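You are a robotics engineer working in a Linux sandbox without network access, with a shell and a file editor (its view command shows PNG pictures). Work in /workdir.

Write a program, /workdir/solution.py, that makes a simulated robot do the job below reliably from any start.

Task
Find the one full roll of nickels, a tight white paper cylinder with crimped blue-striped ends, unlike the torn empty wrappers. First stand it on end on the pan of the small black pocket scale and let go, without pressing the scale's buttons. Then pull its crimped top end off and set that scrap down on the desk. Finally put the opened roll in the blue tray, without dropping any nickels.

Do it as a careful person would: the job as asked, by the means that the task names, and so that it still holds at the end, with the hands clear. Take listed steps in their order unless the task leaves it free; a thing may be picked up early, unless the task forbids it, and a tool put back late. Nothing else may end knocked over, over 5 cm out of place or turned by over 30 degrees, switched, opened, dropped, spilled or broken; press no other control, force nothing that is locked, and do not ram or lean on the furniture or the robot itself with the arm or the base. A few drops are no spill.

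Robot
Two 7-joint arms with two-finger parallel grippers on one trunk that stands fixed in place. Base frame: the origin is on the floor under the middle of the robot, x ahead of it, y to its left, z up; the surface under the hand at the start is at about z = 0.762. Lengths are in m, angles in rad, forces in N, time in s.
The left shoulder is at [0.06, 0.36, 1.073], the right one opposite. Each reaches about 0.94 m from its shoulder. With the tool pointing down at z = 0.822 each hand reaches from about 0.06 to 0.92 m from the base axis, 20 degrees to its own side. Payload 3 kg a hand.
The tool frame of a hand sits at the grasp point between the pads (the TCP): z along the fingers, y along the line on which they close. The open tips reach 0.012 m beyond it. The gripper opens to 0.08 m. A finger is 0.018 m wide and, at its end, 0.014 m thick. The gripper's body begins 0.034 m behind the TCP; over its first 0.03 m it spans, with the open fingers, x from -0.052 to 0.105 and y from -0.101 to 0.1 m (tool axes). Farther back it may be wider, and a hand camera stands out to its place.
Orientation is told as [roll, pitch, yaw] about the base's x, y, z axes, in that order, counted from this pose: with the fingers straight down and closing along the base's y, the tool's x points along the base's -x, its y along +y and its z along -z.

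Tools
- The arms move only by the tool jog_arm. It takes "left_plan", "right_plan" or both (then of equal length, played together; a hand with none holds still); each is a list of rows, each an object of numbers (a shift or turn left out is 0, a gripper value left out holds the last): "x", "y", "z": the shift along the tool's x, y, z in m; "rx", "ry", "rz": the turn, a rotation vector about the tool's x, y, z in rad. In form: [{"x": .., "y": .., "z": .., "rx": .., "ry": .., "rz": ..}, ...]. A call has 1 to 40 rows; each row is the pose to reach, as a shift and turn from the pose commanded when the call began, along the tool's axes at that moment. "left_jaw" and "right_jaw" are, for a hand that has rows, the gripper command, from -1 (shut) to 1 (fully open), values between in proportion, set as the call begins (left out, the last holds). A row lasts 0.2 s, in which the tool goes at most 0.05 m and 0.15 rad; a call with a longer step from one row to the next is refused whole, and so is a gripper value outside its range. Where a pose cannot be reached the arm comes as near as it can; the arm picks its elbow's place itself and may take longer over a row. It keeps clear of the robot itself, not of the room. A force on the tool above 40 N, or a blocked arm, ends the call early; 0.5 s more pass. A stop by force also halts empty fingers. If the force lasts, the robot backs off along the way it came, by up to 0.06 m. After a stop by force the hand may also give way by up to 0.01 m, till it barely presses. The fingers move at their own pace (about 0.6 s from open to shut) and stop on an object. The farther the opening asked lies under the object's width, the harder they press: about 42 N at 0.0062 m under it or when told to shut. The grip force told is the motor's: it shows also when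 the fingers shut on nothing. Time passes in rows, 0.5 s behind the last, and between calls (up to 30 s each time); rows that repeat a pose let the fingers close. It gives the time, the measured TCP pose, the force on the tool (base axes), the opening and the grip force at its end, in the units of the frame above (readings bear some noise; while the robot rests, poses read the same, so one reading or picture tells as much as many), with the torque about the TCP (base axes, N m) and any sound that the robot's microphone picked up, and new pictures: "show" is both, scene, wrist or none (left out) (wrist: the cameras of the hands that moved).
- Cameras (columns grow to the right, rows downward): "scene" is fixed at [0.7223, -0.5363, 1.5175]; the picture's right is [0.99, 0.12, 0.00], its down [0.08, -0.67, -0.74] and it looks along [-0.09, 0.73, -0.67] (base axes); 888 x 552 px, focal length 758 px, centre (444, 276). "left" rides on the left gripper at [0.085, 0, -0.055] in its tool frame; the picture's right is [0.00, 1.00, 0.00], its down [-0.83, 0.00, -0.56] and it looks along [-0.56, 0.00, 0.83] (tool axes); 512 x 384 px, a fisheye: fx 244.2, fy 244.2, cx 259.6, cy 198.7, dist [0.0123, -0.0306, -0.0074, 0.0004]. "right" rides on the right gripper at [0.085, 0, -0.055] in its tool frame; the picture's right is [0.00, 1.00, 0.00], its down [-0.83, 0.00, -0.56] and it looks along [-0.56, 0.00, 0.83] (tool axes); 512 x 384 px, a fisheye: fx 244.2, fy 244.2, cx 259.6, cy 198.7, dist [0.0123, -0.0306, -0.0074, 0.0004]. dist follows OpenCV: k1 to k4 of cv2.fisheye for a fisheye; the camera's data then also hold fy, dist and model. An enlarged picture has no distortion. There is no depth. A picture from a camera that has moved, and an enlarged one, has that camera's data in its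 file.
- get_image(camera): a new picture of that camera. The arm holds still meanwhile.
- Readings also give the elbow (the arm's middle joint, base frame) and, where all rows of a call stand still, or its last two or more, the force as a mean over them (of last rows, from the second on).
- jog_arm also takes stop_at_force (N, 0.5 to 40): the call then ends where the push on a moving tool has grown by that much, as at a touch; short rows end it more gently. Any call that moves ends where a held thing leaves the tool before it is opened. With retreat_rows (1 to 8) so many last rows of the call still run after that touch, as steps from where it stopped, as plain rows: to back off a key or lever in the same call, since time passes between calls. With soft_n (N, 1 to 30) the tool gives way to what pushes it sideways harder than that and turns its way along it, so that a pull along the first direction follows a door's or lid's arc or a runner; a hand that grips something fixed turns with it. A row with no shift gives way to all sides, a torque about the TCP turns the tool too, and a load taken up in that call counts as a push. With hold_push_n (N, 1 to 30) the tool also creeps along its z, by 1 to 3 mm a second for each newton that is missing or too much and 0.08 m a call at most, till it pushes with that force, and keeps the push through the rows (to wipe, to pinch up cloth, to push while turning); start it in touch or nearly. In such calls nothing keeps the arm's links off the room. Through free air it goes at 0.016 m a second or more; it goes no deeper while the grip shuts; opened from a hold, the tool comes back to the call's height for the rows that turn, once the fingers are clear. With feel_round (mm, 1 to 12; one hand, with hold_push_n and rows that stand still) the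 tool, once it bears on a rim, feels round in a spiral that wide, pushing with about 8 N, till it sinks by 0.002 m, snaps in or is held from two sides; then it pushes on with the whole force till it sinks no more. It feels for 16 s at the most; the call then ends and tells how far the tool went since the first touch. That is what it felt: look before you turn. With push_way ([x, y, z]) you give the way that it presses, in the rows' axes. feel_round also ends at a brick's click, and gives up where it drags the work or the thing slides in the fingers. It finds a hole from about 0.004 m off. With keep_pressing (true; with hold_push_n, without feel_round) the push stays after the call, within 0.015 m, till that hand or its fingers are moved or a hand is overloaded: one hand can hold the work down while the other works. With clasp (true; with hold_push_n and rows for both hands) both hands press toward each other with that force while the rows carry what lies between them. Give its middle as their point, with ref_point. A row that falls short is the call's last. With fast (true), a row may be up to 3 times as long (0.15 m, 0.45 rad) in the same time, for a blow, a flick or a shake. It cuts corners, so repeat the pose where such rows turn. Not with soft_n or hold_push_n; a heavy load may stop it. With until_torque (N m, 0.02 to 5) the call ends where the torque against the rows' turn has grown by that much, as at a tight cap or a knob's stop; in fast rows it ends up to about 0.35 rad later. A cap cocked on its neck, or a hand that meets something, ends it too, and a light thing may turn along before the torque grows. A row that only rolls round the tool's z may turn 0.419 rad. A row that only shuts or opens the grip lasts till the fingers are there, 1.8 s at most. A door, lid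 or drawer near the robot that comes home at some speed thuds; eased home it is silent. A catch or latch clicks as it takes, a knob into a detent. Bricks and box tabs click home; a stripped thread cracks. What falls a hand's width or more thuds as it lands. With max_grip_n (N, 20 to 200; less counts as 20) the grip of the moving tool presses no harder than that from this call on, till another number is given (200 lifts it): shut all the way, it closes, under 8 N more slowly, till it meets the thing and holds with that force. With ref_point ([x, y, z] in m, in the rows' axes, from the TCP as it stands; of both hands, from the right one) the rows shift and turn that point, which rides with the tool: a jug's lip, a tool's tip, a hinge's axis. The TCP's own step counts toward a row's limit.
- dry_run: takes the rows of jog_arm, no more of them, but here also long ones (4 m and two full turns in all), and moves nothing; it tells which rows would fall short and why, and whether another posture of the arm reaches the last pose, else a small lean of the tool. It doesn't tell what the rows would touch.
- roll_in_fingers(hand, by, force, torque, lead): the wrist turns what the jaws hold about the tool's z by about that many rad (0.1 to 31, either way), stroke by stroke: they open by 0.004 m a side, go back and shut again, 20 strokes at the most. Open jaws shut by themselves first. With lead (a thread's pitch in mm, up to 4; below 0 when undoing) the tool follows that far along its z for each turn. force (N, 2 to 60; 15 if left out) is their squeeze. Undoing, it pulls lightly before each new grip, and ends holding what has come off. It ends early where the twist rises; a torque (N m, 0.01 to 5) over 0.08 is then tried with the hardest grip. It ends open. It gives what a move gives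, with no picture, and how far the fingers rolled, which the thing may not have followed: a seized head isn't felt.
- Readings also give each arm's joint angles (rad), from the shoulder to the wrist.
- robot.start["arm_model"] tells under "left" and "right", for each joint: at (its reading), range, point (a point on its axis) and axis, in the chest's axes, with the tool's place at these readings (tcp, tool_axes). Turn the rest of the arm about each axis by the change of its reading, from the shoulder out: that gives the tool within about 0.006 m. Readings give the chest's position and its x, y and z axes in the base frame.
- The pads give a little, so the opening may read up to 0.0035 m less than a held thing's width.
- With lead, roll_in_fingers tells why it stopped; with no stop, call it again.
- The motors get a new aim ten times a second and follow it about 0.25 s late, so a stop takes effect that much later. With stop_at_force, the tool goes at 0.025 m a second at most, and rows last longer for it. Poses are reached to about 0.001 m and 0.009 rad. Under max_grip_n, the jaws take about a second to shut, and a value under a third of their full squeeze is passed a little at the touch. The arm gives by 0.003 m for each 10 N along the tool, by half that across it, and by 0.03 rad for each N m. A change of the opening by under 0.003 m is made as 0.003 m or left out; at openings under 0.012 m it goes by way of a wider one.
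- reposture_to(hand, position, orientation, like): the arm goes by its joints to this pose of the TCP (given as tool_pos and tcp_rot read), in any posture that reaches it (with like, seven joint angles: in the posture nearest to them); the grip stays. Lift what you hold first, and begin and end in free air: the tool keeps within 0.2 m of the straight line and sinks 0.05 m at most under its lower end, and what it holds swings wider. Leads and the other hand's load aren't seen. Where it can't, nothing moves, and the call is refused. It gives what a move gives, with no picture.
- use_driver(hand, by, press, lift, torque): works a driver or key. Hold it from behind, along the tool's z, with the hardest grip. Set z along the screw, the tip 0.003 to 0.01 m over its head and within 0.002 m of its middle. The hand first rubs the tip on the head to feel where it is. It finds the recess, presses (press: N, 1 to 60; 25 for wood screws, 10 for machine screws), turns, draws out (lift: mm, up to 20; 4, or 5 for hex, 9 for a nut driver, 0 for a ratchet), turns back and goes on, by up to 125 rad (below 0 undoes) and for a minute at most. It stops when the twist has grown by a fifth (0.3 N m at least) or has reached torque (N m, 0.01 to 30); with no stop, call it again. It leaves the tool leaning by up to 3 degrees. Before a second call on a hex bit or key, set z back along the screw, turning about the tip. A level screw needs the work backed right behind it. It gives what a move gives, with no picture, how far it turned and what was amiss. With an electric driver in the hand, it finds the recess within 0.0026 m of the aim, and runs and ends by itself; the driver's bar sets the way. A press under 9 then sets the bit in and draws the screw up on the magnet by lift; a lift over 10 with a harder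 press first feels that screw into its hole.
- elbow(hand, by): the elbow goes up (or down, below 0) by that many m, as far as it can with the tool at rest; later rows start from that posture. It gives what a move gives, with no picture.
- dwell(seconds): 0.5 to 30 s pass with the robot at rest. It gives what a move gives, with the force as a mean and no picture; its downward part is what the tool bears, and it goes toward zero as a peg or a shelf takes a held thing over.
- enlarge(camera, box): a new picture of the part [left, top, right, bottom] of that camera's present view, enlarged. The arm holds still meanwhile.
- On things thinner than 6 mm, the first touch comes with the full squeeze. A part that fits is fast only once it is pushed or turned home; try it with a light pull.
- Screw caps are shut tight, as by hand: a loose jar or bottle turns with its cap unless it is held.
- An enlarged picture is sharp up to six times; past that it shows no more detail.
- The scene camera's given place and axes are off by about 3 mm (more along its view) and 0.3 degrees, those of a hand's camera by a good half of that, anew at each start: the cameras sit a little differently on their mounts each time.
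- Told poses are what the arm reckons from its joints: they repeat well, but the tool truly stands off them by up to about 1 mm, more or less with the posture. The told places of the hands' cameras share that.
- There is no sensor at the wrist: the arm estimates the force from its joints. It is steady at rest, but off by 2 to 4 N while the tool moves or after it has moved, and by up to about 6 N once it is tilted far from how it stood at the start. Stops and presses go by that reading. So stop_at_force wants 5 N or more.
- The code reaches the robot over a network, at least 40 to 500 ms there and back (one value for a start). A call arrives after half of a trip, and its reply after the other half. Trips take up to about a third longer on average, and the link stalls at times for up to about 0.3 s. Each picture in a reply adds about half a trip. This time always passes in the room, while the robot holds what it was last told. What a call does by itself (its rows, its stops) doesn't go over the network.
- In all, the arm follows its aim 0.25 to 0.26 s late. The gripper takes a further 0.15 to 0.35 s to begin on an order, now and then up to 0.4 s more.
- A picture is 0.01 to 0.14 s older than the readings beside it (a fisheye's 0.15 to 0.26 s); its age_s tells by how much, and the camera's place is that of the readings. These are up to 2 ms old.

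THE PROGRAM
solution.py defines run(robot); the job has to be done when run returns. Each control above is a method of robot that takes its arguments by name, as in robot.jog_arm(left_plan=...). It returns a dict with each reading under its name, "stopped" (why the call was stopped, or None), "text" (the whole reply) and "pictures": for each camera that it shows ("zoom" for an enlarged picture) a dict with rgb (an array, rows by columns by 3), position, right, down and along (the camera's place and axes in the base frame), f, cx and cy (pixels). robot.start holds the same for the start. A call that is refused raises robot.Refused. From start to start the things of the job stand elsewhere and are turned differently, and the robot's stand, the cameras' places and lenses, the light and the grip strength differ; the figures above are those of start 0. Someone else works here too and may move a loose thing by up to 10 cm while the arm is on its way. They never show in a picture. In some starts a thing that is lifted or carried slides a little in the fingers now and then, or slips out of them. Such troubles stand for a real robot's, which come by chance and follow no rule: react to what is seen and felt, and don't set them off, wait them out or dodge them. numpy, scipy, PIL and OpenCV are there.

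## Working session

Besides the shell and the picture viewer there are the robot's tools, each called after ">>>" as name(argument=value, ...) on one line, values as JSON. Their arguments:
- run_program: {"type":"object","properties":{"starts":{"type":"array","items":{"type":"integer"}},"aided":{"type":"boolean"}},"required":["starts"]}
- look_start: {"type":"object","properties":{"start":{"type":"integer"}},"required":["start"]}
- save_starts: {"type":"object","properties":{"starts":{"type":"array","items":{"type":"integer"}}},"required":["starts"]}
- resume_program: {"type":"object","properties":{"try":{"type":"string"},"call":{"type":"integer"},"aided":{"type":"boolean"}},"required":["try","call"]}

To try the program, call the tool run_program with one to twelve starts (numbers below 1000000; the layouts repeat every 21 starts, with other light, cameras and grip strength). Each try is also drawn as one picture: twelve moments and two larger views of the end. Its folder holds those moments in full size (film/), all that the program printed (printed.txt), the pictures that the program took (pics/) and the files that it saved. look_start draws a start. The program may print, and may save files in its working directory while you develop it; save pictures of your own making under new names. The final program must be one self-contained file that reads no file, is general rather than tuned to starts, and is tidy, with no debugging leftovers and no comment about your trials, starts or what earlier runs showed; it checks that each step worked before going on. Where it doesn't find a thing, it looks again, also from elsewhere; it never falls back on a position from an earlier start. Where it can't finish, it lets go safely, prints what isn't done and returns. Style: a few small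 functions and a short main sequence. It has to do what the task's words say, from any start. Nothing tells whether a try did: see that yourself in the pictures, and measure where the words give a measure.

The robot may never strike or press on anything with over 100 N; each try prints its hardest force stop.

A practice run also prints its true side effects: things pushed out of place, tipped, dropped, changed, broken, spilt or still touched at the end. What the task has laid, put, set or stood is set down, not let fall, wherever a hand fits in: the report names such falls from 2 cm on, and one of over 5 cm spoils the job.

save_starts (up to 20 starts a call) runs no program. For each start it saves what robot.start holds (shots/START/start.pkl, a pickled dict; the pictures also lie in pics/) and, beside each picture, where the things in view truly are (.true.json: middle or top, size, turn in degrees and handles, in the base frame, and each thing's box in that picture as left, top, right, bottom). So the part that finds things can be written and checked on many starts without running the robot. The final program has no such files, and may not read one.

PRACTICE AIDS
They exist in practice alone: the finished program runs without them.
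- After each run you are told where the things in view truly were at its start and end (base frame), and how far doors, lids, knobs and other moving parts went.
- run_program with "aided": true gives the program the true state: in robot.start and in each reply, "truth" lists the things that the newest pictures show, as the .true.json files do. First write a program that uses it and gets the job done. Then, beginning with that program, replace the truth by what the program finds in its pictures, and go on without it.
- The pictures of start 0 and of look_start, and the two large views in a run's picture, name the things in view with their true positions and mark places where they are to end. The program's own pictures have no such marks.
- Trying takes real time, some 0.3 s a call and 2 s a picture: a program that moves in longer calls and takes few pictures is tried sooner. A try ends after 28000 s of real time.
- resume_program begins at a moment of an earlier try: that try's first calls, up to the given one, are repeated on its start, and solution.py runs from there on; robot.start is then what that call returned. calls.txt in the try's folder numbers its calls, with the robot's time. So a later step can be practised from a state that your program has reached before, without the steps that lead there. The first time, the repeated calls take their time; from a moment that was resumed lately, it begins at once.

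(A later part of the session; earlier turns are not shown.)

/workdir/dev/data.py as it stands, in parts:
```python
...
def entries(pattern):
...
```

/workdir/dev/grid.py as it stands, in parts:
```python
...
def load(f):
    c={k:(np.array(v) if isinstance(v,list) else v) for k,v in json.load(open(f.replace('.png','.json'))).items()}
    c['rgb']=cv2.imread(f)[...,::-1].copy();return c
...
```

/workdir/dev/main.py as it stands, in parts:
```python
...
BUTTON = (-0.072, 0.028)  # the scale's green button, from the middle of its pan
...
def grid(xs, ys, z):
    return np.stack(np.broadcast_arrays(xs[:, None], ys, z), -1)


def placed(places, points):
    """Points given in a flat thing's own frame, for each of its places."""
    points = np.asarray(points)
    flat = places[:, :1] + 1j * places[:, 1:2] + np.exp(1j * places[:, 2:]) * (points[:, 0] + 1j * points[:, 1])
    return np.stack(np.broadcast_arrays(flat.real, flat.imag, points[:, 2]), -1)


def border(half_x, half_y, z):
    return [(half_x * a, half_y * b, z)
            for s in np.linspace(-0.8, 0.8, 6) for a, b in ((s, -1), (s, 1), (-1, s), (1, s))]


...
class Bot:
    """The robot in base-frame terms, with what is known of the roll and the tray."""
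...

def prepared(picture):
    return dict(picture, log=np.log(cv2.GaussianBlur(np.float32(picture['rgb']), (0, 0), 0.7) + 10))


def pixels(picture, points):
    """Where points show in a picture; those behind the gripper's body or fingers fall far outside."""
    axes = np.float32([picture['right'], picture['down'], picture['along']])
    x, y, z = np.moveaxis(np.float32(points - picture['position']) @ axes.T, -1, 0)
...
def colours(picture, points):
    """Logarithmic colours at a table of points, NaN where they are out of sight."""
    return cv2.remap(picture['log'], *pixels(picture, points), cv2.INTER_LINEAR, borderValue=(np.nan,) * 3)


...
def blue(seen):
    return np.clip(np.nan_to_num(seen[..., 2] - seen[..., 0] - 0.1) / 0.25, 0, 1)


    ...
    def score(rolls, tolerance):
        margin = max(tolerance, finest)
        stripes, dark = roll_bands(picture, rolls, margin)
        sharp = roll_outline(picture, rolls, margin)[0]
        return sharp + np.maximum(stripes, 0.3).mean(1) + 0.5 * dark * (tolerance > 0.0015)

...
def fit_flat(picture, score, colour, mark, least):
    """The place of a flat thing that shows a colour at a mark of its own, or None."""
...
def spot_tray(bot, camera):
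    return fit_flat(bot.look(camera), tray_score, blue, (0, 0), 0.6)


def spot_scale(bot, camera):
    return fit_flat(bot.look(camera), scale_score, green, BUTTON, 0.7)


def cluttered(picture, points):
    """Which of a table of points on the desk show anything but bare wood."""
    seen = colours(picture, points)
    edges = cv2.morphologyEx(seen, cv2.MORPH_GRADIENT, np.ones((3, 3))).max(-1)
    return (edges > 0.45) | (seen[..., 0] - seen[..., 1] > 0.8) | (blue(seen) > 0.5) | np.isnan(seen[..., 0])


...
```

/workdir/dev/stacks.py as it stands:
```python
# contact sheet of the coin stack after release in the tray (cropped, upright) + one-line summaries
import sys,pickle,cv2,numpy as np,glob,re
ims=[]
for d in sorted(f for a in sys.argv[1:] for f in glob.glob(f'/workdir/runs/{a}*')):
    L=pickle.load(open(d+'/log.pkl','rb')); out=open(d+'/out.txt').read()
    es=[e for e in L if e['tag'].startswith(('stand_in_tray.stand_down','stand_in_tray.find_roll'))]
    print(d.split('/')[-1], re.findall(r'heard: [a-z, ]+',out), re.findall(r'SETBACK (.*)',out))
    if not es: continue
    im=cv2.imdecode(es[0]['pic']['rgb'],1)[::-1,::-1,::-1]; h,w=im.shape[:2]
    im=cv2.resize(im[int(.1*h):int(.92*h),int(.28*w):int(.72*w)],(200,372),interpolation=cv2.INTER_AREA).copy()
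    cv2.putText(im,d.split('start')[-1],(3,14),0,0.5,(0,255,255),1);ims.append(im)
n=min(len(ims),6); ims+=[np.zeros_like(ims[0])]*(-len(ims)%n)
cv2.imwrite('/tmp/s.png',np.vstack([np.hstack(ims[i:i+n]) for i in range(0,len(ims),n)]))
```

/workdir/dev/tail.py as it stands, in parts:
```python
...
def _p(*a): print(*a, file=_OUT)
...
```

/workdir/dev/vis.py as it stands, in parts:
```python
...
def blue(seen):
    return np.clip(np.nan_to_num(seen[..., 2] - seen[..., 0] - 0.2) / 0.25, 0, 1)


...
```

```bash
cd /workdir && cat > dev/wb.py <<'E'
import sys;sys.path.insert(0,'/workdir/dev')
import main as M,data,numpy as np,cv2,pickle,json,glob
np.set_printoptions(precision=2,suppress=True,linewidth=220)
def white(p,q=(90,99)):
    L=np.log(cv2.GaussianBlur(np.float32(p['rgb']),(0,0),0.7)+10).reshape(-1,3)
    g=L[:,1]; ok=L.max(1)<np.log(260)
    lo,hi=np.percentile(g[ok],q)
    w=np.median(L[ok&(g>=lo)&(g<=hi)],0)
    return w-w[1]
rows=[]
for pat in ('runs/01[5-9]_*','runs/02[0-7]_*'):
  for d in sorted(glob.glob(pat)):
    seen=set()
    for e in data.entries(d):
        if e['cam']=='zoom':continue
        t=e['tag']
        if 'tray' in t.split(':')[0].split('.')[-1] or 'scale' in t.split(':')[0].split('.')[-1]:
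            kind='tray' if 'tray' in t.split(':')[0].split('.')[-1] else 'scale'
            p=M.prepared(e['pic'])
            w=white(p,(95,100))
            f=(M.tray_score,M.blue,(0,0)) if kind=='tray' else (M.scale_score,M.green,M.BUTTON)
            out=[]
            for corr in (0*w,w-[0.0,0,0]):
                q=dict(p,log=p['log']-np.float32(corr))
                pl=M.fit_flat(q,*f,0)
                out.append(0 if pl is None else f[0](q,pl[None],0.0007)[0])
                if pl is not None:
                    if kind=='tray':
                        c=M.colours(q,M.placed(pl[None],M.border(0.058,0.043,M.TRAY_RIM)))[0];v=np.nanpercentile(c[:,2]-c[:,0],30)
                    else:
                        c=M.colours(q,M.placed(pl[None],[(M.BUTTON[0]+a,M.BUTTON[1]+b,0.775) for a in (-.003,.003) for b in (-.004,.004)]))[0];v=np.nanmean(c[:,1]-np.maximum(c[:,0],c[:,2]))
                else:v=np.nan
                out.append(v)
            rows.append((e['run'],e['cam'],kind,t,w[0],w[2],*out))
pickle.dump(rows,open('/tmp/wb.pkl','wb'))
E
time timeout 560 python3 dev/wb.py; python3 - <<'E'
import pickle,numpy as np
np.set_printoptions(precision=2,suppress=True,linewidth=220)
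R=pickle.load(open('/tmp/wb.pkl','rb'))
for kind in('tray','scale'):
    r=[x for x in R if x[2]==kind];A=np.array([x[4:] for x in r]);print(kind,len(r));print(np.nanpercentile(A,[0,2,10,50,90,100],axis=0))
    for i in np.argsort(A[:,2])[:8]:print(r[i][0],r[i][1],r[i][3][:30],A[i])
    print()
    for i in np.argsort(A[:,4])[:8]:print(r[i][0],r[i][1],r[i][3][:30],A[i])
E
```

```text
tray 100
[[-0.02 -0.16  0.51 -1.22  0.82  0.35]
 [ 0.02 -0.16  0.55  0.16  0.85  0.46]
 [ 0.05 -0.13  0.7   0.3   0.9   0.54]
 [ 0.1  -0.09  0.96  0.52  0.98  0.71]
 [ 0.16 -0.04  1.    0.66  1.    0.83]
 [ 0.24 -0.01  1.    0.79  1.    0.92]]
027_start21020 left stand_in_tray.hover.tray_again [ 0.24 -0.16  0.51  0.1   0.91  0.57]
027_start21017 left stand_in_tray.tray_again.find. [ 0.07 -0.07  0.54 -1.22  0.9   0.68]
016_start16 left stand_in_tray.tray_again.spot_ [ 0.14 -0.11  0.55  0.3   0.96  0.76]
027_start21020 left stand_in_tray.hover.tray_again [ 0.23 -0.16  0.59  0.16  0.92  0.57]
027_start21020 left stand_in_tray.tray_again.find. [ 0.24 -0.16  0.6   0.26  0.93  0.65]
027_start21020 left stand_in_tray.tray_again.find. [ 0.23 -0.16  0.63  0.27  0.93  0.64]
016_start16 left stand_in_tray.hover_over_tray. [ 0.07 -0.08  0.65  0.21  0.82  0.35]
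027_start21020 left pull_end_off.hover.tray_again. [ 0.16 -0.12  0.68  0.27  1.    0.55]

016_start16 left stand_in_tray.hover_over_tray. [ 0.07 -0.08  0.65  0.21  0.82  0.35]
026_start9336 left stand_in_tray.hover_over_tray. [ 0.05 -0.07  0.75  0.35  0.83  0.45]
027_start21020 scene stand_in_tray.hover.tray_again [ 0.14 -0.12  0.72  0.3   0.85  0.56]
025_start19 left stand_in_tray.hover_over_tray. [ 0.11 -0.11  0.7   0.29  0.86  0.48]
026_start1040 left stand_in_tray.hover_over_tray. [ 0.09 -0.12  0.71  0.31  0.87  0.46]
025_start18 left stand_in_tray.hover_over_tray. [ 0.04 -0.03  0.86  0.41  0.87  0.46]
026_start8299 left stand_in_tray.hover_over_tray. [ 0.12 -0.08  0.69  0.31  0.88  0.48]
026_start7262 left stand_in_tray.hover_over_tray. [ 0.1  -0.08  0.79  0.36  0.89  0.49]
scale 76
[[-0.02 -0.19  0.69  0.06  0.82  0.12]
 [ 0.01 -0.17  0.83  0.11  0.83  0.12]
 [ 0.06 -0.14  0.85  0.15  0.86  0.13]
 [ 0.11 -0.1   0.89  0.22  0.89  0.21]
 [ 0.17 -0.06  0.98  0.3   0.98  0.28]
 [ 0.24 -0.04  0.99  0.33  0.99  0.33]]
027_start21020 left stand_on_scale.find.spot_scale [ 0.24 -0.16  0.69  0.06  0.86  0.14]
026_start4151 right stand_on_scale.scale_again.spo [ 0.03 -0.08  0.83  0.29  0.82  0.22]
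026_start6225 right stand_on_scale.scale_again.spo [ 0.13 -0.12  0.83  0.2   0.83  0.24]
026_start2077 right stand_on_scale.scale_again.spo [ 0.12 -0.07  0.84  0.23  0.84  0.2 ]
026_start2077 right stand_on_scale.hover.scale_aga [ 0.1  -0.08  0.84  0.22  0.86  0.24]
026_start3114 right stand_on_scale.scale_again.spo [ 0.06 -0.06  0.84  0.3   0.84  0.26]
016_start16 right stand_on_scale.scale_again.spo [ 0.2  -0.17  0.84  0.29  0.82  0.17]
026_start10373 left stand_on_scale.find.spot_scale [ 0.16 -0.11  0.85  0.11  0.87  0.13]

016_start16 right stand_on_scale.scale_again.spo [ 0.2  -0.17  0.84  0.29  0.82  0.17]
026_start4151 right stand_on_scale.scale_again.spo [ 0.03 -0.08  0.83  0.29  0.82  0.22]
026_start6225 right stand_on_scale.scale_again.spo [ 0.13 -0.12  0.83  0.2   0.83  0.24]
026_start2077 right stand_on_scale.scale_again.spo [ 0.12 -0.07  0.84  0.23  0.84  0.2 ]
026_start3114 right stand_on_scale.scale_again.spo [ 0.06 -0.06  0.84  0.3   0.84  0.26]
025_start19 right stand_on_scale.scale_again.spo [ 0.19 -0.17  0.87  0.28  0.85  0.14]
025_start18 right stand_on_scale.scale_again.spo [ 0.13 -0.14  0.85  0.24  0.85  0.17]
025_start21 right stand_on_scale.scale_again.spo [ 0.08 -0.09  0.86  0.32  0.86  0.27]
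real	0m46.034s
user	0m44.345s
sys	0m3.943s
```

```bash
cd /workdir && python3 - <<'E'
import re
s=open('dev/main.py').read()
s=s.replace('''def prepared(picture):
    return dict(picture, log=np.log(cv2.GaussianBlur(np.float32(picture['rgb']), (0, 0), 0.7) + 10))
''','''def prepared(picture):
    """Add logarithmic colours, balanced so that the brightest things in the picture are white."""
    log = np.log(cv2.GaussianBlur(np.float32(picture['rgb']), (0, 0), 0.7) + 10)
    unclipped = log[log.max(-1) <= max(np.log(260), np.median(log.max(-1)))]
    white = np.median(unclipped[unclipped[:, 1] >= np.percentile(unclipped[:, 1], 95)], axis=0)
    return dict(picture, log=log - white)
''')
open('dev/main.py','w').write(s)
E
cat > dev/wb2.py <<'E'
import sys;sys.path.insert(0,'/workdir/dev')
import main as M,data,numpy as np,cv2,pickle,json,glob
np.set_printoptions(precision=2,suppress=True,linewidth=220)
off=float(sys.argv[1])
M.blue=lambda seen:np.clip(np.nan_to_num(seen[..., 2] - seen[..., 0] - off) / 0.25, 0, 1)
def pics():
  for pat in ('runs/01[5-9]_*','runs/02[0-7]_*'):
    for d in sorted(glob.glob(pat)):
        for e in data.entries(d):
            if e['cam']!='zoom' and not e['tag'].startswith('start') or e['cam']=='scene':yield e
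def ff(p,score,colour,mark,avoid=None):
    col=colour
    if avoid is not None:
        sc=lambda pic,pl,t:score(pic,pl,t)*(np.linalg.norm(pl[:,:2]-avoid[:2],axis=1)>0.1)
    else:sc=score
    pl=M.fit_flat(p,sc,colour,mark,-1)
    return (None,0) if pl is None else (pl,sc(p,pl[None],0.0007)[0])
rows=[];wood=[]
for e in pics():
    p=M.prepared(e['pic']);last=e['tag'].split(':')[0].split('.')[-1]
    if 'tray' in last or e['cam']=='scene':
        pl,s=ff(p,M.tray_score,M.blue,(0,0))
        pl2,s2=ff(p,M.tray_score,M.blue,(0,0),pl) if pl is not None else (None,0)
        rows.append(('tray',e['run'],e['cam'],e['tag'][:30],s,s2,pl,pl2))
    if 'scale' in last or e['cam']=='scene':
        pl,s=ff(p,M.scale_score,M.green,M.BUTTON)
        pl2,s2=ff(p,M.scale_score,M.green,M.BUTTON,pl) if pl is not None else (None,0)
        rows.append(('scale',e['run'],e['cam'],e['tag'][:30],s,s2,pl,pl2))
for kind in('tray','scale'):
  for cams in (('left','right'),('scene',)):
    r=[x for x in rows if x[0]==kind and x[2] in cams];A=np.array([x[4:6] for x in r]);print(kind,cams,len(r));print(np.percentile(A,[0,2,10,50,90,100],axis=0).T)
    for i in np.argsort(A[:,0])[:3]:print('  low',*r[i][1:4],A[i],r[i][6])
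    for i in np.argsort(-A[:,1])[:3]:print('  false',*r[i][1:4],A[i],r[i][7])
E
time timeout 560 python3 dev/wb2.py 0.2
```

```text
tray ('left', 'right') 98
[[0.71 0.78 0.88 0.97 1.   1.  ]
 [0.   0.   0.   0.   0.3  0.53]]
  low 016_start16 left stand_in_tray.hover_over_tray. [0.71 0.  ] [ 0.54 -0.03  1.94]
  low 026_start9336 left stand_in_tray.hover_over_tray. [0.77 0.  ] [ 0.55 -0.1  -2.31]
  low 026_start1040 left stand_in_tray.hover_over_tray. [0.78 0.  ] [ 0.55 -0.01  1.52]
  false 027_start21020 left stand_in_tray.tray_again.find. [0.93 0.53] [ 0.35 -0.03  0.45]
  false 027_start21020 left stand_in_tray.hover.tray_again [0.91 0.52] [ 0.88  0.44 -0.64]
  false 027_start21020 left stand_in_tray.hover.tray_again [0.88 0.5 ] [ 0.39 -0.14 -2.74]
tray ('scene',) 28
[[0.84 0.91 1.   1.   1.   1.  ]
 [0.   0.   0.   0.13 0.22 0.25]]
  low 027_start21020 scene stand_in_tray.hover.tray_again [0.84 0.18] [0.55 0.04 0.03]
  low 027_start21020 scene stand_in_tray.tray_again.find. [0.96 0.19] [0.55 0.04 0.01]
  low 025_start18 scene start [1.   0.01] [ 0.57 -0.19 -1.26]
  false 026_start10373 scene start [1.   0.25] [0.59 0.54 1.54]
  false 027_start21017 scene start [1.   0.24] [ 0.58  0.48 -1.66]
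  false 027_start21001 scene start [1.   0.22] [ 0.73  0.53 -1.04]
scale ('left', 'right') 75
[[0.81 0.83 0.86 0.89 0.98 0.99]
 [0.33 0.35 0.36 0.43 0.57 0.69]]
  low 016_start16 right stand_on_scale.scale_again.spo [0.81 0.57] [ 0.74  0.16 -0.08]
  low 026_start4151 right stand_on_scale.scale_again.spo [0.82 0.56] [ 0.75  0.16 -0.09]
  low 026_start6225 right stand_on_scale.scale_again.spo [0.83 0.53] [ 0.75  0.17 -0.06]
  false 026_start7262 right stand_on_scale.scale_again.spo [0.87 0.69] [0.62 0.18 3.15]
  false 026_start5188 right stand_on_scale.scale_again.spo [0.86 0.62] [0.62 0.15 3.1 ]
  false 026_start2077 right stand_on_scale.scale_again.spo [0.84 0.6 ] [0.62 0.25 3.13]
scale ('scene',) 28
[[0.7  0.77 0.83 0.92 0.98 0.99]
 [0.27 0.32 0.38 0.48 0.69 0.69]]
  low 027_start21006 scene start [0.7  0.27] [0.75 0.17 0.  ]
  low 026_start5188 scene start [0.82 0.52] [0.75 0.12 0.01]
  low 016_start17 scene start [0.82 0.47] [ 0.75  0.17 -0.01]
  false 027_start21020 scene start [0.92 0.69] [ 0.86 -0.61 -1.67]
  false 027_start21020 scene stand_on_scale.find.spot_scale [0.92 0.69] [ 0.86 -0.61 -1.67]
  false 027_start21020 scene stand_in_tray.tray_again.find. [0.93 0.69] [ 0.86 -0.61 -1.67]
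real	0m59.777s
user	0m57.675s
sys	0m5.324s
```

```bash
cd /workdir && cat > dev/wb3.py <<'E'
import sys;sys.path.insert(0,'/workdir/dev')
import main as M,main_v3 as V,data,numpy as np,cv2,pickle,json,glob
np.set_printoptions(precision=2,suppress=True,linewidth=220)
rows=[]
for pat in ('runs/01[5-9]_*','runs/02[0-7]_*'):
    for d in sorted(glob.glob(pat)):
        for e in data.entries(d):
            if 'bare' in e['tag']:
                o=[]
                for X in (V,M):
                    p=X.prepared(e['pic'])
                    pts=M.grid(np.arange(0.42,0.6,0.004),np.arange(0.17,0.34,0.004),M.DESK)
                    c=M.colours(p,pts);rg=c[...,0]-c[...,1]
                    allp=M.colours(p,M.grid(np.arange(0.36,0.74,0.004),np.arange(-0.3,0.56,0.004),M.DESK));a=allp[...,0]-allp[...,1]
                    o+=[np.nanpercentile(rg,99.5),np.nanmedian(a[a>0.9]),np.nanpercentile(c[...,2]-c[...,0],99.5)]
                rows.append(o)
print(len(rows));print(np.percentile(rows,[0,10,50,90,100],axis=0))
E
python3 dev/wb3.py
```

```text
24
[[ 0.32  1.11 -0.34  0.23  1.03  0.03]
 [ 0.34  1.13 -0.22  0.24  1.03  0.05]
 [ 0.38  1.16 -0.15  0.26  1.05  0.06]
 [ 0.41  1.21 -0.08  0.27  1.06  0.09]
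 [ 0.5   1.28 -0.05  0.3   1.07  0.1 ]]
```

```bash
cd /workdir && python3 - <<'E'
s=open('dev/main.py').read()
def rep(a,b):
    global s
    assert s.count(a)==1,a
    s=s.replace(a,b)
rep("seen[..., 2] - seen[..., 0] - 0.1)","seen[..., 2] - seen[..., 0] - 0.2)")
rep("tray_score, blue, (0, 0), 0.6)","tray_score, blue, (0, 0), 0.62)")
rep("scale_score, green, BUTTON, 0.7)","scale_score, green, BUTTON, 0.75)")
rep("seen[..., 0] - seen[..., 1] > 0.8","seen[..., 0] - seen[..., 1] > 0.65")
open('dev/main.py','w').write(s)
E
cat > dev/harness1.py <<'E'

def _once(name, change):
    f = globals()[name]; state = []
    def g(*a, **k):
        r = f(*a, **k)
        if r is not None and not state:
            state.append(1); r = change(r.copy()); _p('CORRUPT', name, r)
        return r
    globals()[name] = g
def _by(dx, dy):
    def c(r): r[:2] += (dx, dy); return r
    return c
_run2 = run
def run(robot):
    k = int(round(abs(robot.start['left_tool_pos'][0]) * 1e4)) % 2
    s = (1, -1)[k]
    _once('spot_roll', _by(-0.05, 0.07 * s)); _once('spot_scale', _by(-0.06, -0.07 * s)); _once('spot_tray', _by(0.04 * s, 0.08 * s))
    _run2(robot)
E
cat dev/main.py dev/tail.py dev/harness1.py > solution.py
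```

```text
(no output)
```

>>> run_program(starts=[21020,3], aided=true)

```text
start 21020: the program ran to its end; ended at 148 s after 79 calls; force stops 0; side effects: none; picture: runs/028_start21020/film.png
truly, at the start (base frame, m): nickel roll middle [0.873, -0.007, 0.803], turned -90.0 degrees; scale pan top [0.75, 0.22, 0.78], turned -90.0 degrees; coin tray middle [0.55, 0.029, 0.776], turned 180.0 degrees; nickel middle [0.648, -0.201, 0.763], turned -90.0 degrees; nickel middle [0.651, -0.137, 0.763], turned -10.0 degrees; large loupe lens middle [0.734, -0.237, 0.771], turned to -145.0 degrees (shut 0.0, open -170.0); nickel middle [0.65, -0.26, 0.763], turned -80.0 degrees; nickel middle [0.649, -0.113, 0.763], turned -5.0 degrees; folding loupe middle [0.72, -0.269, 0.771], turned -90.0 degrees; small loupe lens middle [0.713, -0.278, 0.771], turned to -0.0 degrees (shut 0.0, open -170.0); nickel middle [0.648, -0.086, 0.763], turned -12.0 degrees; nickel middle [0.646, -0.06, 0.763], turned -20.0 degrees; nickel middle [0.65, -0.327, 0.763], turned -100.0 degrees; nickel middle [0.644, -0.036, 0.763], turned -15.0 degrees; nickel middle [0.649, -0.35, 0.763], turned -75.0 degrees; nickel middle [0.649, -0.373, 0.763], turned -85.0 degrees
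truly, at the end (base frame, m): nickel roll middle [0.549, 0.035, 0.807], turned -16.0 degrees; scale pan top [0.75, 0.22, 0.78], turned -90.0 degrees; coin tray middle [0.55, 0.029, 0.776], turned 180.0 degrees; nickel middle [0.644, -0.036, 0.763], turned -15.0 degrees; nickel middle [0.646, -0.06, 0.763], turned -20.0 degrees; nickel middle [0.648, -0.086, 0.763], turned -12.0 degrees; nickel middle [0.649, -0.113, 0.763], turned -5.0 degrees; nickel middle [0.651, -0.137, 0.763], turned -10.0 degrees; nickel middle [0.648, -0.201, 0.763], turned -90.0 degrees; crimped wrapper end middle [0.5, 0.204, 0.767], turned -16.0 degrees; scale tare button middle [0.678, 0.192, 0.775], slid to -0.0 (shut 0.0, open 0.002); nickel middle [0.65, -0.26, 0.763], turned -80.0 degrees; large loupe lens middle [0.734, -0.237, 0.771], turned to -145.0 degrees (shut 0.0, open -170.0); scale power button middle [0.678, 0.248, 0.775], slid to -0.0 (shut 0.0, open 0.002); focus ring middle [0.788, 0.39, 0.896], turned to 0.0 degrees (shut 0.0, open 180.0); pocket scale middle [0.73, 0.22, 0.767], turned -90.0 degrees
truly, parts that move: large loupe lens turns from 0 (shut) to -170 (open) degrees: -145 at the start, -145 to -145 on the way, -145 at the end; small loupe lens turns from 0 (shut) to -170 (open) degrees: -0 at the start, -0 to -0 on the way, -0 at the end; scale power button slides from 0 (shut) to 2 (open) mm: -0 at the start, -0 to -0 on the way, -0 at the end; focus ring turns from 0 (shut) to 180 (open) degrees: 0 at the start, 0 to 0 on the way, 0 at the end; scale tare button slides from 0 (shut) to 2 (open) mm: -0 at the start, -0 to -0 on the way, -0 at the end; coin case lid turns from 0 (shut) to 105 (open) degrees: -0 at the start, -0 to -0 on the way, -0 at the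 end; microscope power button slides from 0 (shut) to 2 (open) mm: -0 at the start, -0 to -0 on the way, -0 at the end; scale pan slides from 0 (shut) to 3 (open) mm: 0 at the start, 0 to 3 on the way, 0 at the end
Done.

start 3: the program ran to its end; ended at 108 s after 81 calls; force stops 0; side effects: none; picture: runs/028_start3/film.png
truly, at the start (base frame, m): nickel roll middle [0.873, -0.007, 0.803], turned -90.0 degrees; scale pan top [0.75, 0.22, 0.78], turned -90.0 degrees; coin tray middle [0.54, -0.068, 0.776], turned 99.0 degrees; nickel middle [0.648, -0.201, 0.763], turned -90.0 degrees; nickel middle [0.651, -0.137, 0.763], turned -10.0 degrees; nickel middle [0.65, -0.26, 0.763], turned -80.0 degrees; nickel middle [0.649, -0.113, 0.763], turned -5.0 degrees; nickel middle [0.648, -0.086, 0.763], turned -12.0 degrees; scale power button middle [0.678, 0.248, 0.775], slid to -0.0 (shut 0.0, open 0.002); scale tare button middle [0.678, 0.192, 0.775], slid to -0.0 (shut 0.0, open 0.002); nickel middle [0.65, -0.327, 0.763], turned -100.0 degrees; nickel middle [0.646, -0.06, 0.763], turned -20.0 degrees; small loupe lens middle [0.713, -0.278, 0.771], turned to -0.0 degrees (shut 0.0, open -170.0); folding loupe middle [0.72, -0.269, 0.771], turned -90.0 degrees; large loupe lens middle [0.734, -0.237, 0.771], turned to -145.0 degrees (shut 0.0, open -170.0); nickel middle [0.649, -0.35, 0.763], turned -75.0 degrees
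truly, at the end (base frame, m): nickel roll middle [0.539, -0.058, 0.806], turned -28.0 degrees; scale pan top [0.75, 0.22, 0.78], turned -90.0 degrees; coin tray middle [0.54, -0.068, 0.776], turned 99.0 degrees; nickel middle [0.649, -0.113, 0.763], turned -5.0 degrees; nickel middle [0.648, -0.086, 0.763], turned -12.0 degrees; nickel middle [0.651, -0.137, 0.763], turned -10.0 degrees; nickel middle [0.646, -0.06, 0.763], turned -20.0 degrees; nickel middle [0.644, -0.036, 0.763], turned -15.0 degrees; nickel middle [0.648, -0.201, 0.763], turned -90.0 degrees; crimped wrapper end middle [0.501, 0.201, 0.767], turned -28.0 degrees; nickel middle [0.65, -0.26, 0.763], turned -80.0 degrees; scale tare button middle [0.678, 0.192, 0.775], slid to -0.0 (shut 0.0, open 0.002); large loupe lens middle [0.734, -0.237, 0.771], turned to -145.0 degrees (shut 0.0, open -170.0); folding loupe middle [0.72, -0.269, 0.771], turned -90.0 degrees; small loupe lens middle [0.713, -0.278, 0.771], turned to -0.0 degrees (shut 0.0, open -170.0); nickel middle [0.65, -0.327, 0.763], turned -100.0 degrees
truly, parts that move: scale power button slides from 0 (shut) to 2 (open) mm: -0 at the start, -0 to -0 on the way, -0 at the end; scale tare button slides from 0 (shut) to 2 (open) mm: -0 at the start, -0 to -0 on the way, -0 at the end; small loupe lens turns from 0 (shut) to -170 (open) degrees: -0 at the start, -0 to -0 on the way, -0 at the end; large loupe lens turns from 0 (shut) to -170 (open) degrees: -145 at the start, -145 to -145 on the way, -145 at the end; focus ring turns from 0 (shut) to 180 (open) degrees: 0 at the start, 0 to 0 on the way, 0 at the end; coin case lid turns from 0 (shut) to 105 (open) degrees: -0 at the start, -0 to -0 on the way, -0 at the end; scale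 pan slides from 0 (shut) to 3 (open) mm: 0 at the start, 0 to 3.1 on the way, 0 at the end; microscope power button slides from 0 (shut) to 2 (open) mm: -0 at the start, -0 to -0 on the way, -0 at the end
setback the roll is no longer where it was
Done.
```

```bash
cd /workdir && python3 dev/stacks.py 028; for r in 028_start21020 028_start3; do grep -v "pic " runs/$r/out.txt | cut -c1-130 | sed -n 1,32p; grep -c None runs/$r/out.txt; grep "  scrap" runs/$r/out.txt; done
```

```text
028_start21020 ['heard: pop'] []
028_start3 ['heard: pop'] ['the roll is no longer where it was']
1 1.7 stand_on_scale.find.cameras left [0.4998, 0.3, 1.0395] gap 0.08 0.0 F [-0.3, -0.8, -0.5] [0.7, -0.2, -0.4]  
      -> fit_flat [ 0.7507  0.2177 -0.0035]
CORRUPT spot_scale [ 0.6907  0.2877 -0.0035]
3 5.5 stand_on_scale.find.cameras right [0.501, -0.18, 1.0398] gap 0.08 0.0 F [0.3, -0.8, -0.7] [0.5, -0.7, 0.2]  
      -> fit_flat [0.5462 0.0285 3.1364]
CORRUPT spot_tray [ 0.5062 -0.0515  3.1364]
5 8.3 stand_on_scale.hold_roll.find_roll.find.cameras right [0.5003, -0.1805, 1.0399] gap 0.08 0.1 F [0.4, -0.7, -0.7] [0.8, -0.4,
      -> fit_roll [ 0.8726 -0.006   0.8026  0.0628 -0.041   0.9972]
CORRUPT spot_roll [ 0.8226 -0.076   0.8026  0.0628 -0.041   0.9972]
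8 13.6 stand_on_scale.hold_roll.reach_round right [0.7396, -0.1076, 0.9153] gap 0.0601 0.0 F [-1.1, -0.9, -0.9] [0.6, -0.6, -0.7] 
      -> fit_roll [ 0.87   -0.007   0.804   0.0344 -0.0585  0.9977]
10 16.7 stand_on_scale.hold_roll.reach_round right [0.8285, -0.0235, 0.8625] gap 0.0601 0.0 F [-0.7, -0.3, -0.5] [0.3, 1.1, -0.1] 
      -> fit_roll [ 0.8711 -0.0061  0.8031  0.0762 -0.0362  0.9964]
12 19.8 stand_on_scale.hold_roll.reach_round right [0.8667, -0.0087, 0.8164] gap 0.0601 0.1 F [0.2, -0.1, -0.6] [1.9, -0.4, -0.8] 
      -> fit_roll [ 0.8706 -0.0063  0.8033  0.0738 -0.0292  0.9968]
14 23.8 stand_on_scale.hold_roll.jaws right [0.8666, -0.0086, 0.8166] gap 0.0233 39.7 F [0.1, -0.1, -0.6] [0.9, -0.6, -0.7]  
15 25.4 stand_on_scale.hold_roll right [0.8662, -0.0092, 0.8507] gap 0.0233 39.3 F [0.1, -0.1, -0.6] [1.9, 1.3, -3.6]  
      -> fit_roll [ 0.87   -0.0063  0.8382  0.0582  0.016   0.9982]
17 31.4 stand_on_scale.hover right [0.6869, 0.283, 0.863] gap 0.0233 38.8 F [-0.4, -1.6, -0.3] [0.9, -0.6, -2.9]  
      -> fit_roll [ 0.6894  0.2881  0.8503 -0.0021 -0.017   0.9999]
      -> fit_flat [ 0.7466  0.2188 -0.0215]
20 35.4 stand_on_scale.hover right [0.742, 0.2143, 0.8622] gap 0.0233 39.3 F [-0.3, -1.6, 0.0] [0.5, -0.6, -2.1]  
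      -> fit_roll [0.7448 0.2189 0.8499 0.019  0.0083 0.9998]
      -> fit_flat [ 0.747   0.2181 -0.0135]
23 39.0 stand_on_scale.stand_down.touch_down right [0.7428, 0.2133, 0.8377] gap 0.0233 39.2 F [-0.3, -1.5, 0.0] [0.8, 1.6, -2.0]  
24 42.2 stand_on_scale.stand_down.touch_down right [0.7431, 0.2134, 0.8299] gap 0.0233 39.1 F [-0.3, -1.5, 0.0] [0.6, 0.0, 0.8] st
25 44.8 stand_on_scale.stand_down.release.jaws right [0.7429, 0.2134, 0.8297] gap 0.0563 0.0 F [-0.4, -1.5, -0.1] [0.3, -0.5, 0.2]
26 47.0 stand_on_scale.stand_down.release right [0.7144, 0.184, 0.8734] gap 0.0563 0.1 F [-0.3, -1.5, -0.1] [1.6, 2.0, -1.1]  
27 48.8 stand_on_scale.stand_down.release right [0.714, 0.1843, 0.9326] gap 0.0563 0.0 F [-0.3, -1.5, -0.1] [1.2, 1.5, -1.7]  
      -> fit_roll [ 0.7453  0.2185  0.8183 -0.0047 -0.0023  1.    ]
      -> fit_flat [ 0.7458  0.2165 -0.    ]
      -> fit_roll [ 0.7452  0.2183  0.8183  0.0002 -0.0098  1.    ]
33
      scrap 0.4556213017751479 beside 0.0 0.0
1 1.4 stand_on_scale.find.cameras left [0.4999, 0.2999, 1.04] gap 0.0799 0.1 F [-1.0, -0.7, 1.2] [-0.6, -0.8, -0.9]  
      -> fit_flat [0.7441 0.2208 0.0085]
CORRUPT spot_scale [0.6841 0.2908 0.0085]
3 3.2 stand_on_scale.find.cameras right [0.5002, -0.1802, 1.0396] gap 0.0799 0.0 F [-0.8, -0.5, 1.3] [1.7, 1.9, -0.6]  
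      -> fit_flat [ 0.5374 -0.0695  1.7341]
CORRUPT spot_tray [ 0.4974 -0.1495  1.7341]
5 4.4 stand_on_scale.hold_roll.find_roll.find.cameras right [0.5002, -0.18, 1.0397] gap 0.0799 0.1 F [-0.9, -0.3, 1.1] [1.2, 2.4, 
      -> fit_roll [ 0.8735 -0.0055  0.8042  0.0558 -0.0445  0.9974]
CORRUPT spot_roll [ 0.8235 -0.0755  0.8042  0.0558 -0.0445  0.9974]
8 7.8 stand_on_scale.hold_roll.reach_round right [0.7402, -0.1073, 0.9175] gap 0.0599 0.1 F [-0.4, -0.8, 1.1] [-0.1, 1.6, 0.6]  
      -> fit_roll None
SETBACK the roll is no longer where it was
10 9.1 stand_on_scale.find.cameras left [0.4998, 0.2999, 1.0402] gap 0.0799 0.1 F [-0.1, -0.8, 0.8] [-0.2, 1.3, 1.1]  
      -> fit_flat [0.7459 0.2199 0.005 ]
      -> fit_roll None
      -> fit_roll [ 0.8748 -0.0056  0.8034  0.0767 -0.0319  0.9965]
15 12.5 stand_on_scale.hold_roll.reach_round right [0.7938, -0.0418, 0.9163] gap 0.0599 0.0 F [-0.5, -0.7, 1.1] [-0.1, 2.4, 0.8]  
      -> fit_roll [ 0.8745 -0.0062  0.8043  0.0689 -0.0436  0.9967]
17 14.0 stand_on_scale.hold_roll.reach_round right [0.8345, -0.0251, 0.8633] gap 0.0599 0.1 F [-0.8, -0.8, 1.5] [2.8, 1.6, 0.6]  
      -> fit_roll [ 0.8742 -0.007   0.8019  0.0771 -0.0371  0.9963]
19 15.9 stand_on_scale.hold_roll.reach_round right [0.8701, -0.0095, 0.815] gap 0.0599 0.1 F [-1.0, -0.9, 1.6] [1.9, 1.6, 0.4]  
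      -> fit_roll [ 0.8749 -0.0063  0.8037  0.1004 -0.0257  0.9946]
21 18.9 stand_on_scale.hold_roll.jaws right [0.8701, -0.0094, 0.8155] gap 0.0229 41.2 F [-1.1, -1.1, 1.7] [1.3, 1.8, 1.9]  
22 20.1 stand_on_scale.hold_roll right [0.8692, -0.01, 0.8502] gap 0.0229 41.0 F [-0.9, -0.9, 1.6] [1.2, 2.4, -0.3]  
      -> fit_roll [ 0.8735 -0.0089  0.8386  0.0966  0.0419  0.9944]
24 24.2 stand_on_scale.hover right [0.7434, 0.2178, 0.8611] gap 0.0229 40.8 F [-1.0, -1.0, 2.0] [2.5, 3.1, 1.2]  
      -> fit_roll [0.7477 0.2207 0.85   0.0323 0.0431 0.9985]
      -> fit_flat [ 0.7509  0.2189 -0.0019]
27 26.3 stand_on_scale.stand_down.touch_down right [0.7479, 0.2164, 0.8358] gap 0.0229 41.5 F [-1.0, -0.9, 1.9] [1.6, 1.6, 2.2]  
28 29.2 stand_on_scale.stand_down.touch_down right [0.7489, 0.2169, 0.829] gap 0.0229 41.5 F [-0.9, -0.9, 1.7] [2.7, 2.7, 4.8] sto
29 31.4 stand_on_scale.stand_down.release.jaws right [0.7489, 0.2169, 0.8291] gap 0.056 0.1 F [-1.0, -0.9, 1.8] [2.6, 2.2, 2.9]  
30 33.4 stand_on_scale.stand_down.release right [0.7171, 0.1903, 0.8716] gap 0.056 0.0 F [-0.8, -0.8, 1.8] [2.7, 1.6, 0.7]  
36
      scrap 0.4437869822485207 beside 0.0 0.0
```

```bash
cd /workdir && cat > dev/harness2.py <<'E'

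_run2 = run
def run(robot):
    T = {t['name']: t for t in robot.start['truth']}
    y = round((T['nickel roll'].get('centre') or T['nickel roll'].get('top'))[1], 2)
    k = {-0.11: 0, -0.06: 1, -0.01: 2}[y]
    print('case', k)
    init = Bot.__init__
    def new(self, r):
        init(self, r); self.pinch_height = (0.014, -0.004, 0.005)[k]
    Bot.__init__ = new
    if k == 2:
        hr = hold_roll; st = []
        def g(bot, pitch=40, height=0.050):
            if pitch == 40 and not st: st.append(1); height = 0.061
            return hr(bot, pitch, height)
        globals()['hold_roll'] = g
    _run2(robot)
E
cat dev/main.py dev/tail.py dev/harness2.py > solution.py
```

```text
(no output)
```

>>> run_program(starts=[1,9,20], aided=true)

```text
start 1: the program ran to its end; ended at 277 s after 161 calls; force stops 0; side effects: none; picture: runs/029_start1/film.png
truly, at the start (base frame, m): nickel roll middle [0.873, -0.107, 0.803], turned -90.0 degrees; scale pan top [0.75, 0.12, 0.78], turned -90.0 degrees; coin tray middle [0.541, -0.167, 0.776], turned 3.0 degrees; nickel middle [0.648, -0.301, 0.763], turned -90.0 degrees; nickel middle [0.65, -0.36, 0.763], turned -80.0 degrees; nickel middle [0.65, -0.237, 0.763], turned -10.0 degrees; nickel middle [0.65, -0.427, 0.763], turned -100.0 degrees; nickel middle [0.649, -0.213, 0.763], turned -5.0 degrees; nickel middle [0.649, -0.45, 0.763], turned -75.0 degrees; small loupe lens middle [0.713, -0.378, 0.771], turned to -0.0 degrees (shut 0.0, open -170.0); folding loupe middle [0.72, -0.369, 0.771], turned -90.0 degrees; nickel middle [0.648, -0.186, 0.763], turned -12.0 degrees; nickel middle [0.649, -0.473, 0.763], turned -85.0 degrees; large loupe lens middle [0.734, -0.337, 0.771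], turned to -145.0 degrees (shut 0.0, open -170.0); nickel middle [0.646, -0.16, 0.763], turned -20.0 degrees; scale power button middle [0.678, 0.148, 0.775], slid to -0.0 (shut 0.0, open 0.002)
truly, at the end (base frame, m): nickel roll middle [0.54, -0.158, 0.807], turned -19.0 degrees; scale pan top [0.75, 0.12, 0.78], turned -90.0 degrees; coin tray middle [0.541, -0.167, 0.776], turned 3.0 degrees; nickel middle [0.649, -0.213, 0.763], turned -5.0 degrees; nickel middle [0.648, -0.186, 0.763], turned -12.0 degrees; nickel middle [0.65, -0.237, 0.763], turned -10.0 degrees; nickel middle [0.646, -0.16, 0.763], turned -20.0 degrees; nickel middle [0.644, -0.136, 0.763], turned -15.0 degrees; nickel middle [0.648, -0.301, 0.763], turned -90.0 degrees; nickel middle [0.65, -0.36, 0.763], turned -80.0 degrees; scale tare button middle [0.678, 0.092, 0.775], slid to -0.0 (shut 0.0, open 0.002); large loupe lens middle [0.734, -0.337, 0.771], turned to -145.0 degrees (shut 0.0, open -170.0); folding loupe middle [0.72, -0.369, 0.771], turned -90.0 degrees; small loupe lens middle [0.713, -0.378, 0.771], turned to -0.0 degrees (shut 0.0, open -170.0); nickel middle [0.65, -0.427, 0.763], turned -100.0 degrees; scale power button middle [0.678, 0.148, 0.775], slid to -0.0 (shut 0.0, open 0.002)
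truly, parts that move: small loupe lens turns from 0 (shut) to -170 (open) degrees: -0 at the start, -0 to -0 on the way, -0 at the end; large loupe lens turns from 0 (shut) to -170 (open) degrees: -145 at the start, -145 to -145 on the way, -145 at the end; scale power button slides from 0 (shut) to 2 (open) mm: -0 at the start, -0 to -0 on the way, -0 at the end; coin case lid turns from 0 (shut) to 105 (open) degrees: -0 at the start, -0 to -0 on the way, -0 at the end; focus ring turns from 0 (shut) to 180 (open) degrees: 0 at the start, 0 to 0 on the way, 0 at the end; scale pan slides from 0 (shut) to 3 (open) mm: 0 at the start, 0 to 3 on the way, 0 at the end; scale tare button slides from 0 (shut) to 2 (open) mm: -0 at the start, -0 to -0 on the way, -0 at the end; microscope power button slides from 0 (shut) to 2 (open) mm: -0 at the start, -0 to -0 on the way, -0 at the end
case 0
setback the end did not come off
setback the end did not come off
setback the roll needs a fresh grip
setback the left hand felt no ground where it should
setback the left hand felt no ground where it should
setback the left hand felt no ground where it should
setback the left hand felt no ground where it should
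Done.

start 9: the program ran to its end; ended at 277 s after 388 calls; force stops 0; side effects: none; picture: runs/029_start9/film.png
truly, at the start (base frame, m): nickel roll middle [0.873, -0.056, 0.803], turned -90.0 degrees; scale pan top [0.75, 0.17, 0.78], turned -90.0 degrees; coin tray middle [0.553, -0.051, 0.776], turned -17.0 degrees; focus ring middle [0.788, 0.34, 0.896], turned to 0.0 degrees (shut 0.0, open 180.0); nickel middle [0.648, -0.251, 0.763], turned -90.0 degrees; nickel middle [0.651, -0.187, 0.763], turned -10.0 degrees; nickel middle [0.649, -0.162, 0.763], turned -5.0 degrees; scale power button middle [0.678, 0.198, 0.775], slid to -0.0 (shut 0.0, open 0.002); nickel middle [0.648, -0.136, 0.763], turned -12.0 degrees; nickel middle [0.651, -0.31, 0.763], turned -80.0 degrees; nickel middle [0.646, -0.11, 0.763], turned -20.0 degrees; coin microscope middle [0.8, 0.34, 0.896], turned -90.0 degrees; nickel middle [0.644, -0.086, 0.763], turned -15.0 degrees; scale tare button middle [0.678, 0.142, 0.775], slid to -0.0 (shut 0.0, open 0.002); microscope power button middle [0.742, 0.285, 0.777], slid to -0.0 (shut 0.0, open 0.002); nickel middle [0.65, -0.377, 0.763], turned -100.0 degrees
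truly, at the end (base frame, m): nickel roll middle [0.575, -0.077, 0.779], turned 33.0 degrees; scale pan top [0.75, 0.17, 0.78], turned -90.0 degrees; coin tray middle [0.553, -0.051, 0.776], turned -18.0 degrees; crimped wrapper end middle [0.5, 0.204, 0.767], turned -25.0 degrees; scale tare button middle [0.678, 0.142, 0.775], slid to -0.0 (shut 0.0, open 0.002); scale power button middle [0.678, 0.198, 0.775], slid to -0.0 (shut 0.0, open 0.002); pocket scale middle [0.73, 0.17, 0.767], turned -90.0 degrees; nickel middle [0.651, -0.31, 0.763], turned -80.0 degrees; scale pan middle [0.75, 0.17, 0.779], slid to 0.0 (shut 0.0, open 0.003); nickel middle [0.65, -0.377, 0.763], turned -100.0 degrees; nickel middle [0.648, -0.251, 0.763], turned -90.0 degrees; nickel middle [0.644, -0.086, 0.763], turned -15.0 degrees; small loupe lens middle [0.713, -0.328, 0.771], turned to -0.0 degrees (shut 0.0, open -170.0); nickel middle [0.649, -0.4, 0.763], turned -75.0 degrees; folding loupe middle [0.72, -0.319, 0.771], turned -90.0 degrees; nickel middle [0.649, -0.423, 0.763], turned -85.0 degrees
truly, parts that move: focus ring turns from 0 (shut) to 180 (open) degrees: 0 at the start, 0 to 0 on the way, 0 at the end; scale power button slides from 0 (shut) to 2 (open) mm: -0 at the start, -0 to -0 on the way, -0 at the end; scale tare button slides from 0 (shut) to 2 (open) mm: -0 at the start, -0 to -0 on the way, -0 at the end; microscope power button slides from 0 (shut) to 2 (open) mm: -0 at the start, -0 to -0 on the way, -0 at the end; coin case lid turns from 0 (shut) to 105 (open) degrees: -0 at the start, -0 to -0 on the way, -0 at the end; scale pan slides from 0 (shut) to 3 (open) mm: 0 at the start, 0 to 2.6 on the way, 0 at the end; large loupe lens turns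 from 0 (shut) to -170 (open) degrees: -145 at the start, -145 to -145 on the way, -145 at the end; small loupe lens turns from 0 (shut) to -170 (open) degrees: -0 at the start, -0 to -0 on the way, -0 at the end
case 1
setback the standing roll was not found
setback the standing roll was not found
setback the standing roll was not found
setback the standing roll was not found
setback the standing roll was not found
Not done: stand in tray - the standing roll was not found

start 20: the program ran to its end; ended at 141 s after 99 calls; force stops 0; side effects: none; picture: runs/029_start20/film.png
truly, at the start (base frame, m): nickel roll middle [0.873, -0.007, 0.803], turned -90.0 degrees; scale pan top [0.75, 0.22, 0.78], turned -90.0 degrees; coin tray middle [0.55, 0.029, 0.776], turned 180.0 degrees; focus ring middle [0.788, 0.39, 0.896], turned to 0.0 degrees (shut 0.0, open 180.0); nickel middle [0.648, -0.201, 0.763], turned -90.0 degrees; nickel middle [0.651, -0.137, 0.763], turned -10.0 degrees; nickel middle [0.649, -0.113, 0.763], turned -5.0 degrees; scale power button middle [0.678, 0.248, 0.775], slid to -0.0 (shut 0.0, open 0.002); nickel middle [0.648, -0.086, 0.763], turned -12.0 degrees; scale tare button middle [0.678, 0.192, 0.775], slid to -0.0 (shut 0.0, open 0.002); nickel middle [0.65, -0.26, 0.763], turned -80.0 degrees; nickel middle [0.646, -0.06, 0.763], turned -20.0 degrees; nickel middle [0.644, -0.036, 0.763], turned -15.0 degrees; coin microscope middle [0.8, 0.39, 0.896], turned -90.0 degrees; nickel middle [0.65, -0.327, 0.763], turned -100.0 degrees; pocket scale middle [0.73, 0.22, 0.767], turned -90.0 degrees
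truly, at the end (base frame, m): nickel roll middle [0.545, 0.041, 0.807], turned -27.0 degrees; scale pan top [0.75, 0.22, 0.78], turned -90.0 degrees; coin tray middle [0.55, 0.029, 0.776], turned 180.0 degrees; nickel middle [0.644, -0.036, 0.763], turned -15.0 degrees; nickel middle [0.646, -0.06, 0.763], turned -20.0 degrees; nickel middle [0.648, -0.086, 0.763], turned -12.0 degrees; nickel middle [0.649, -0.113, 0.763], turned -5.0 degrees; crimped wrapper end middle [0.5, 0.201, 0.767], turned -27.0 degrees; nickel middle [0.651, -0.137, 0.763], turned -10.0 degrees; scale tare button middle [0.678, 0.192, 0.775], slid to -0.0 (shut 0.0, open 0.002); scale power button middle [0.678, 0.248, 0.775], slid to -0.0 (shut 0.0, open 0.002); pocket scale middle [0.73, 0.22, 0.767], turned -90.0 degrees; scale pan middle [0.75, 0.22, 0.779], slid to 0.0 (shut 0.0, open 0.003); microscope power button middle [0.742, 0.335, 0.777], slid to -0.0 (shut 0.0, open 0.002); large loupe lens middle [0.734, -0.237, 0.771], turned to -145.0 degrees (shut 0.0, open -170.0); focus ring middle [0.788, 0.39, 0.896], turned to 0.0 degrees (shut 0.0, open 180.0)
truly, parts that move: focus ring turns from 0 (shut) to 180 (open) degrees: 0 at the start, 0 to 0 on the way, 0 at the end; scale power button slides from 0 (shut) to 2 (open) mm: -0 at the start, -0 to -0 on the way, -0 at the end; scale tare button slides from 0 (shut) to 2 (open) mm: -0 at the start, -0 to -0 on the way, -0 at the end; coin case lid turns from 0 (shut) to 105 (open) degrees: -0 at the start, -0 to -0 on the way, -0 at the end; microscope power button slides from 0 (shut) to 2 (open) mm: -0 at the start, -0 to -0 on the way, -0 at the end; scale pan slides from 0 (shut) to 3 (open) mm: 0 at the start, 0 to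 3 on the way, 0 at the end; small loupe lens turns from 0 (shut) to -170 (open) degrees: -0 at the start, -0 to -0 on the way, -0 at the end; large loupe lens turns from 0 (shut) to -170 (open) degrees: -145 at the start, -145 to -145 on the way, -145 at the end
case 2
setback the roll needs a fresh grip
Done.
```

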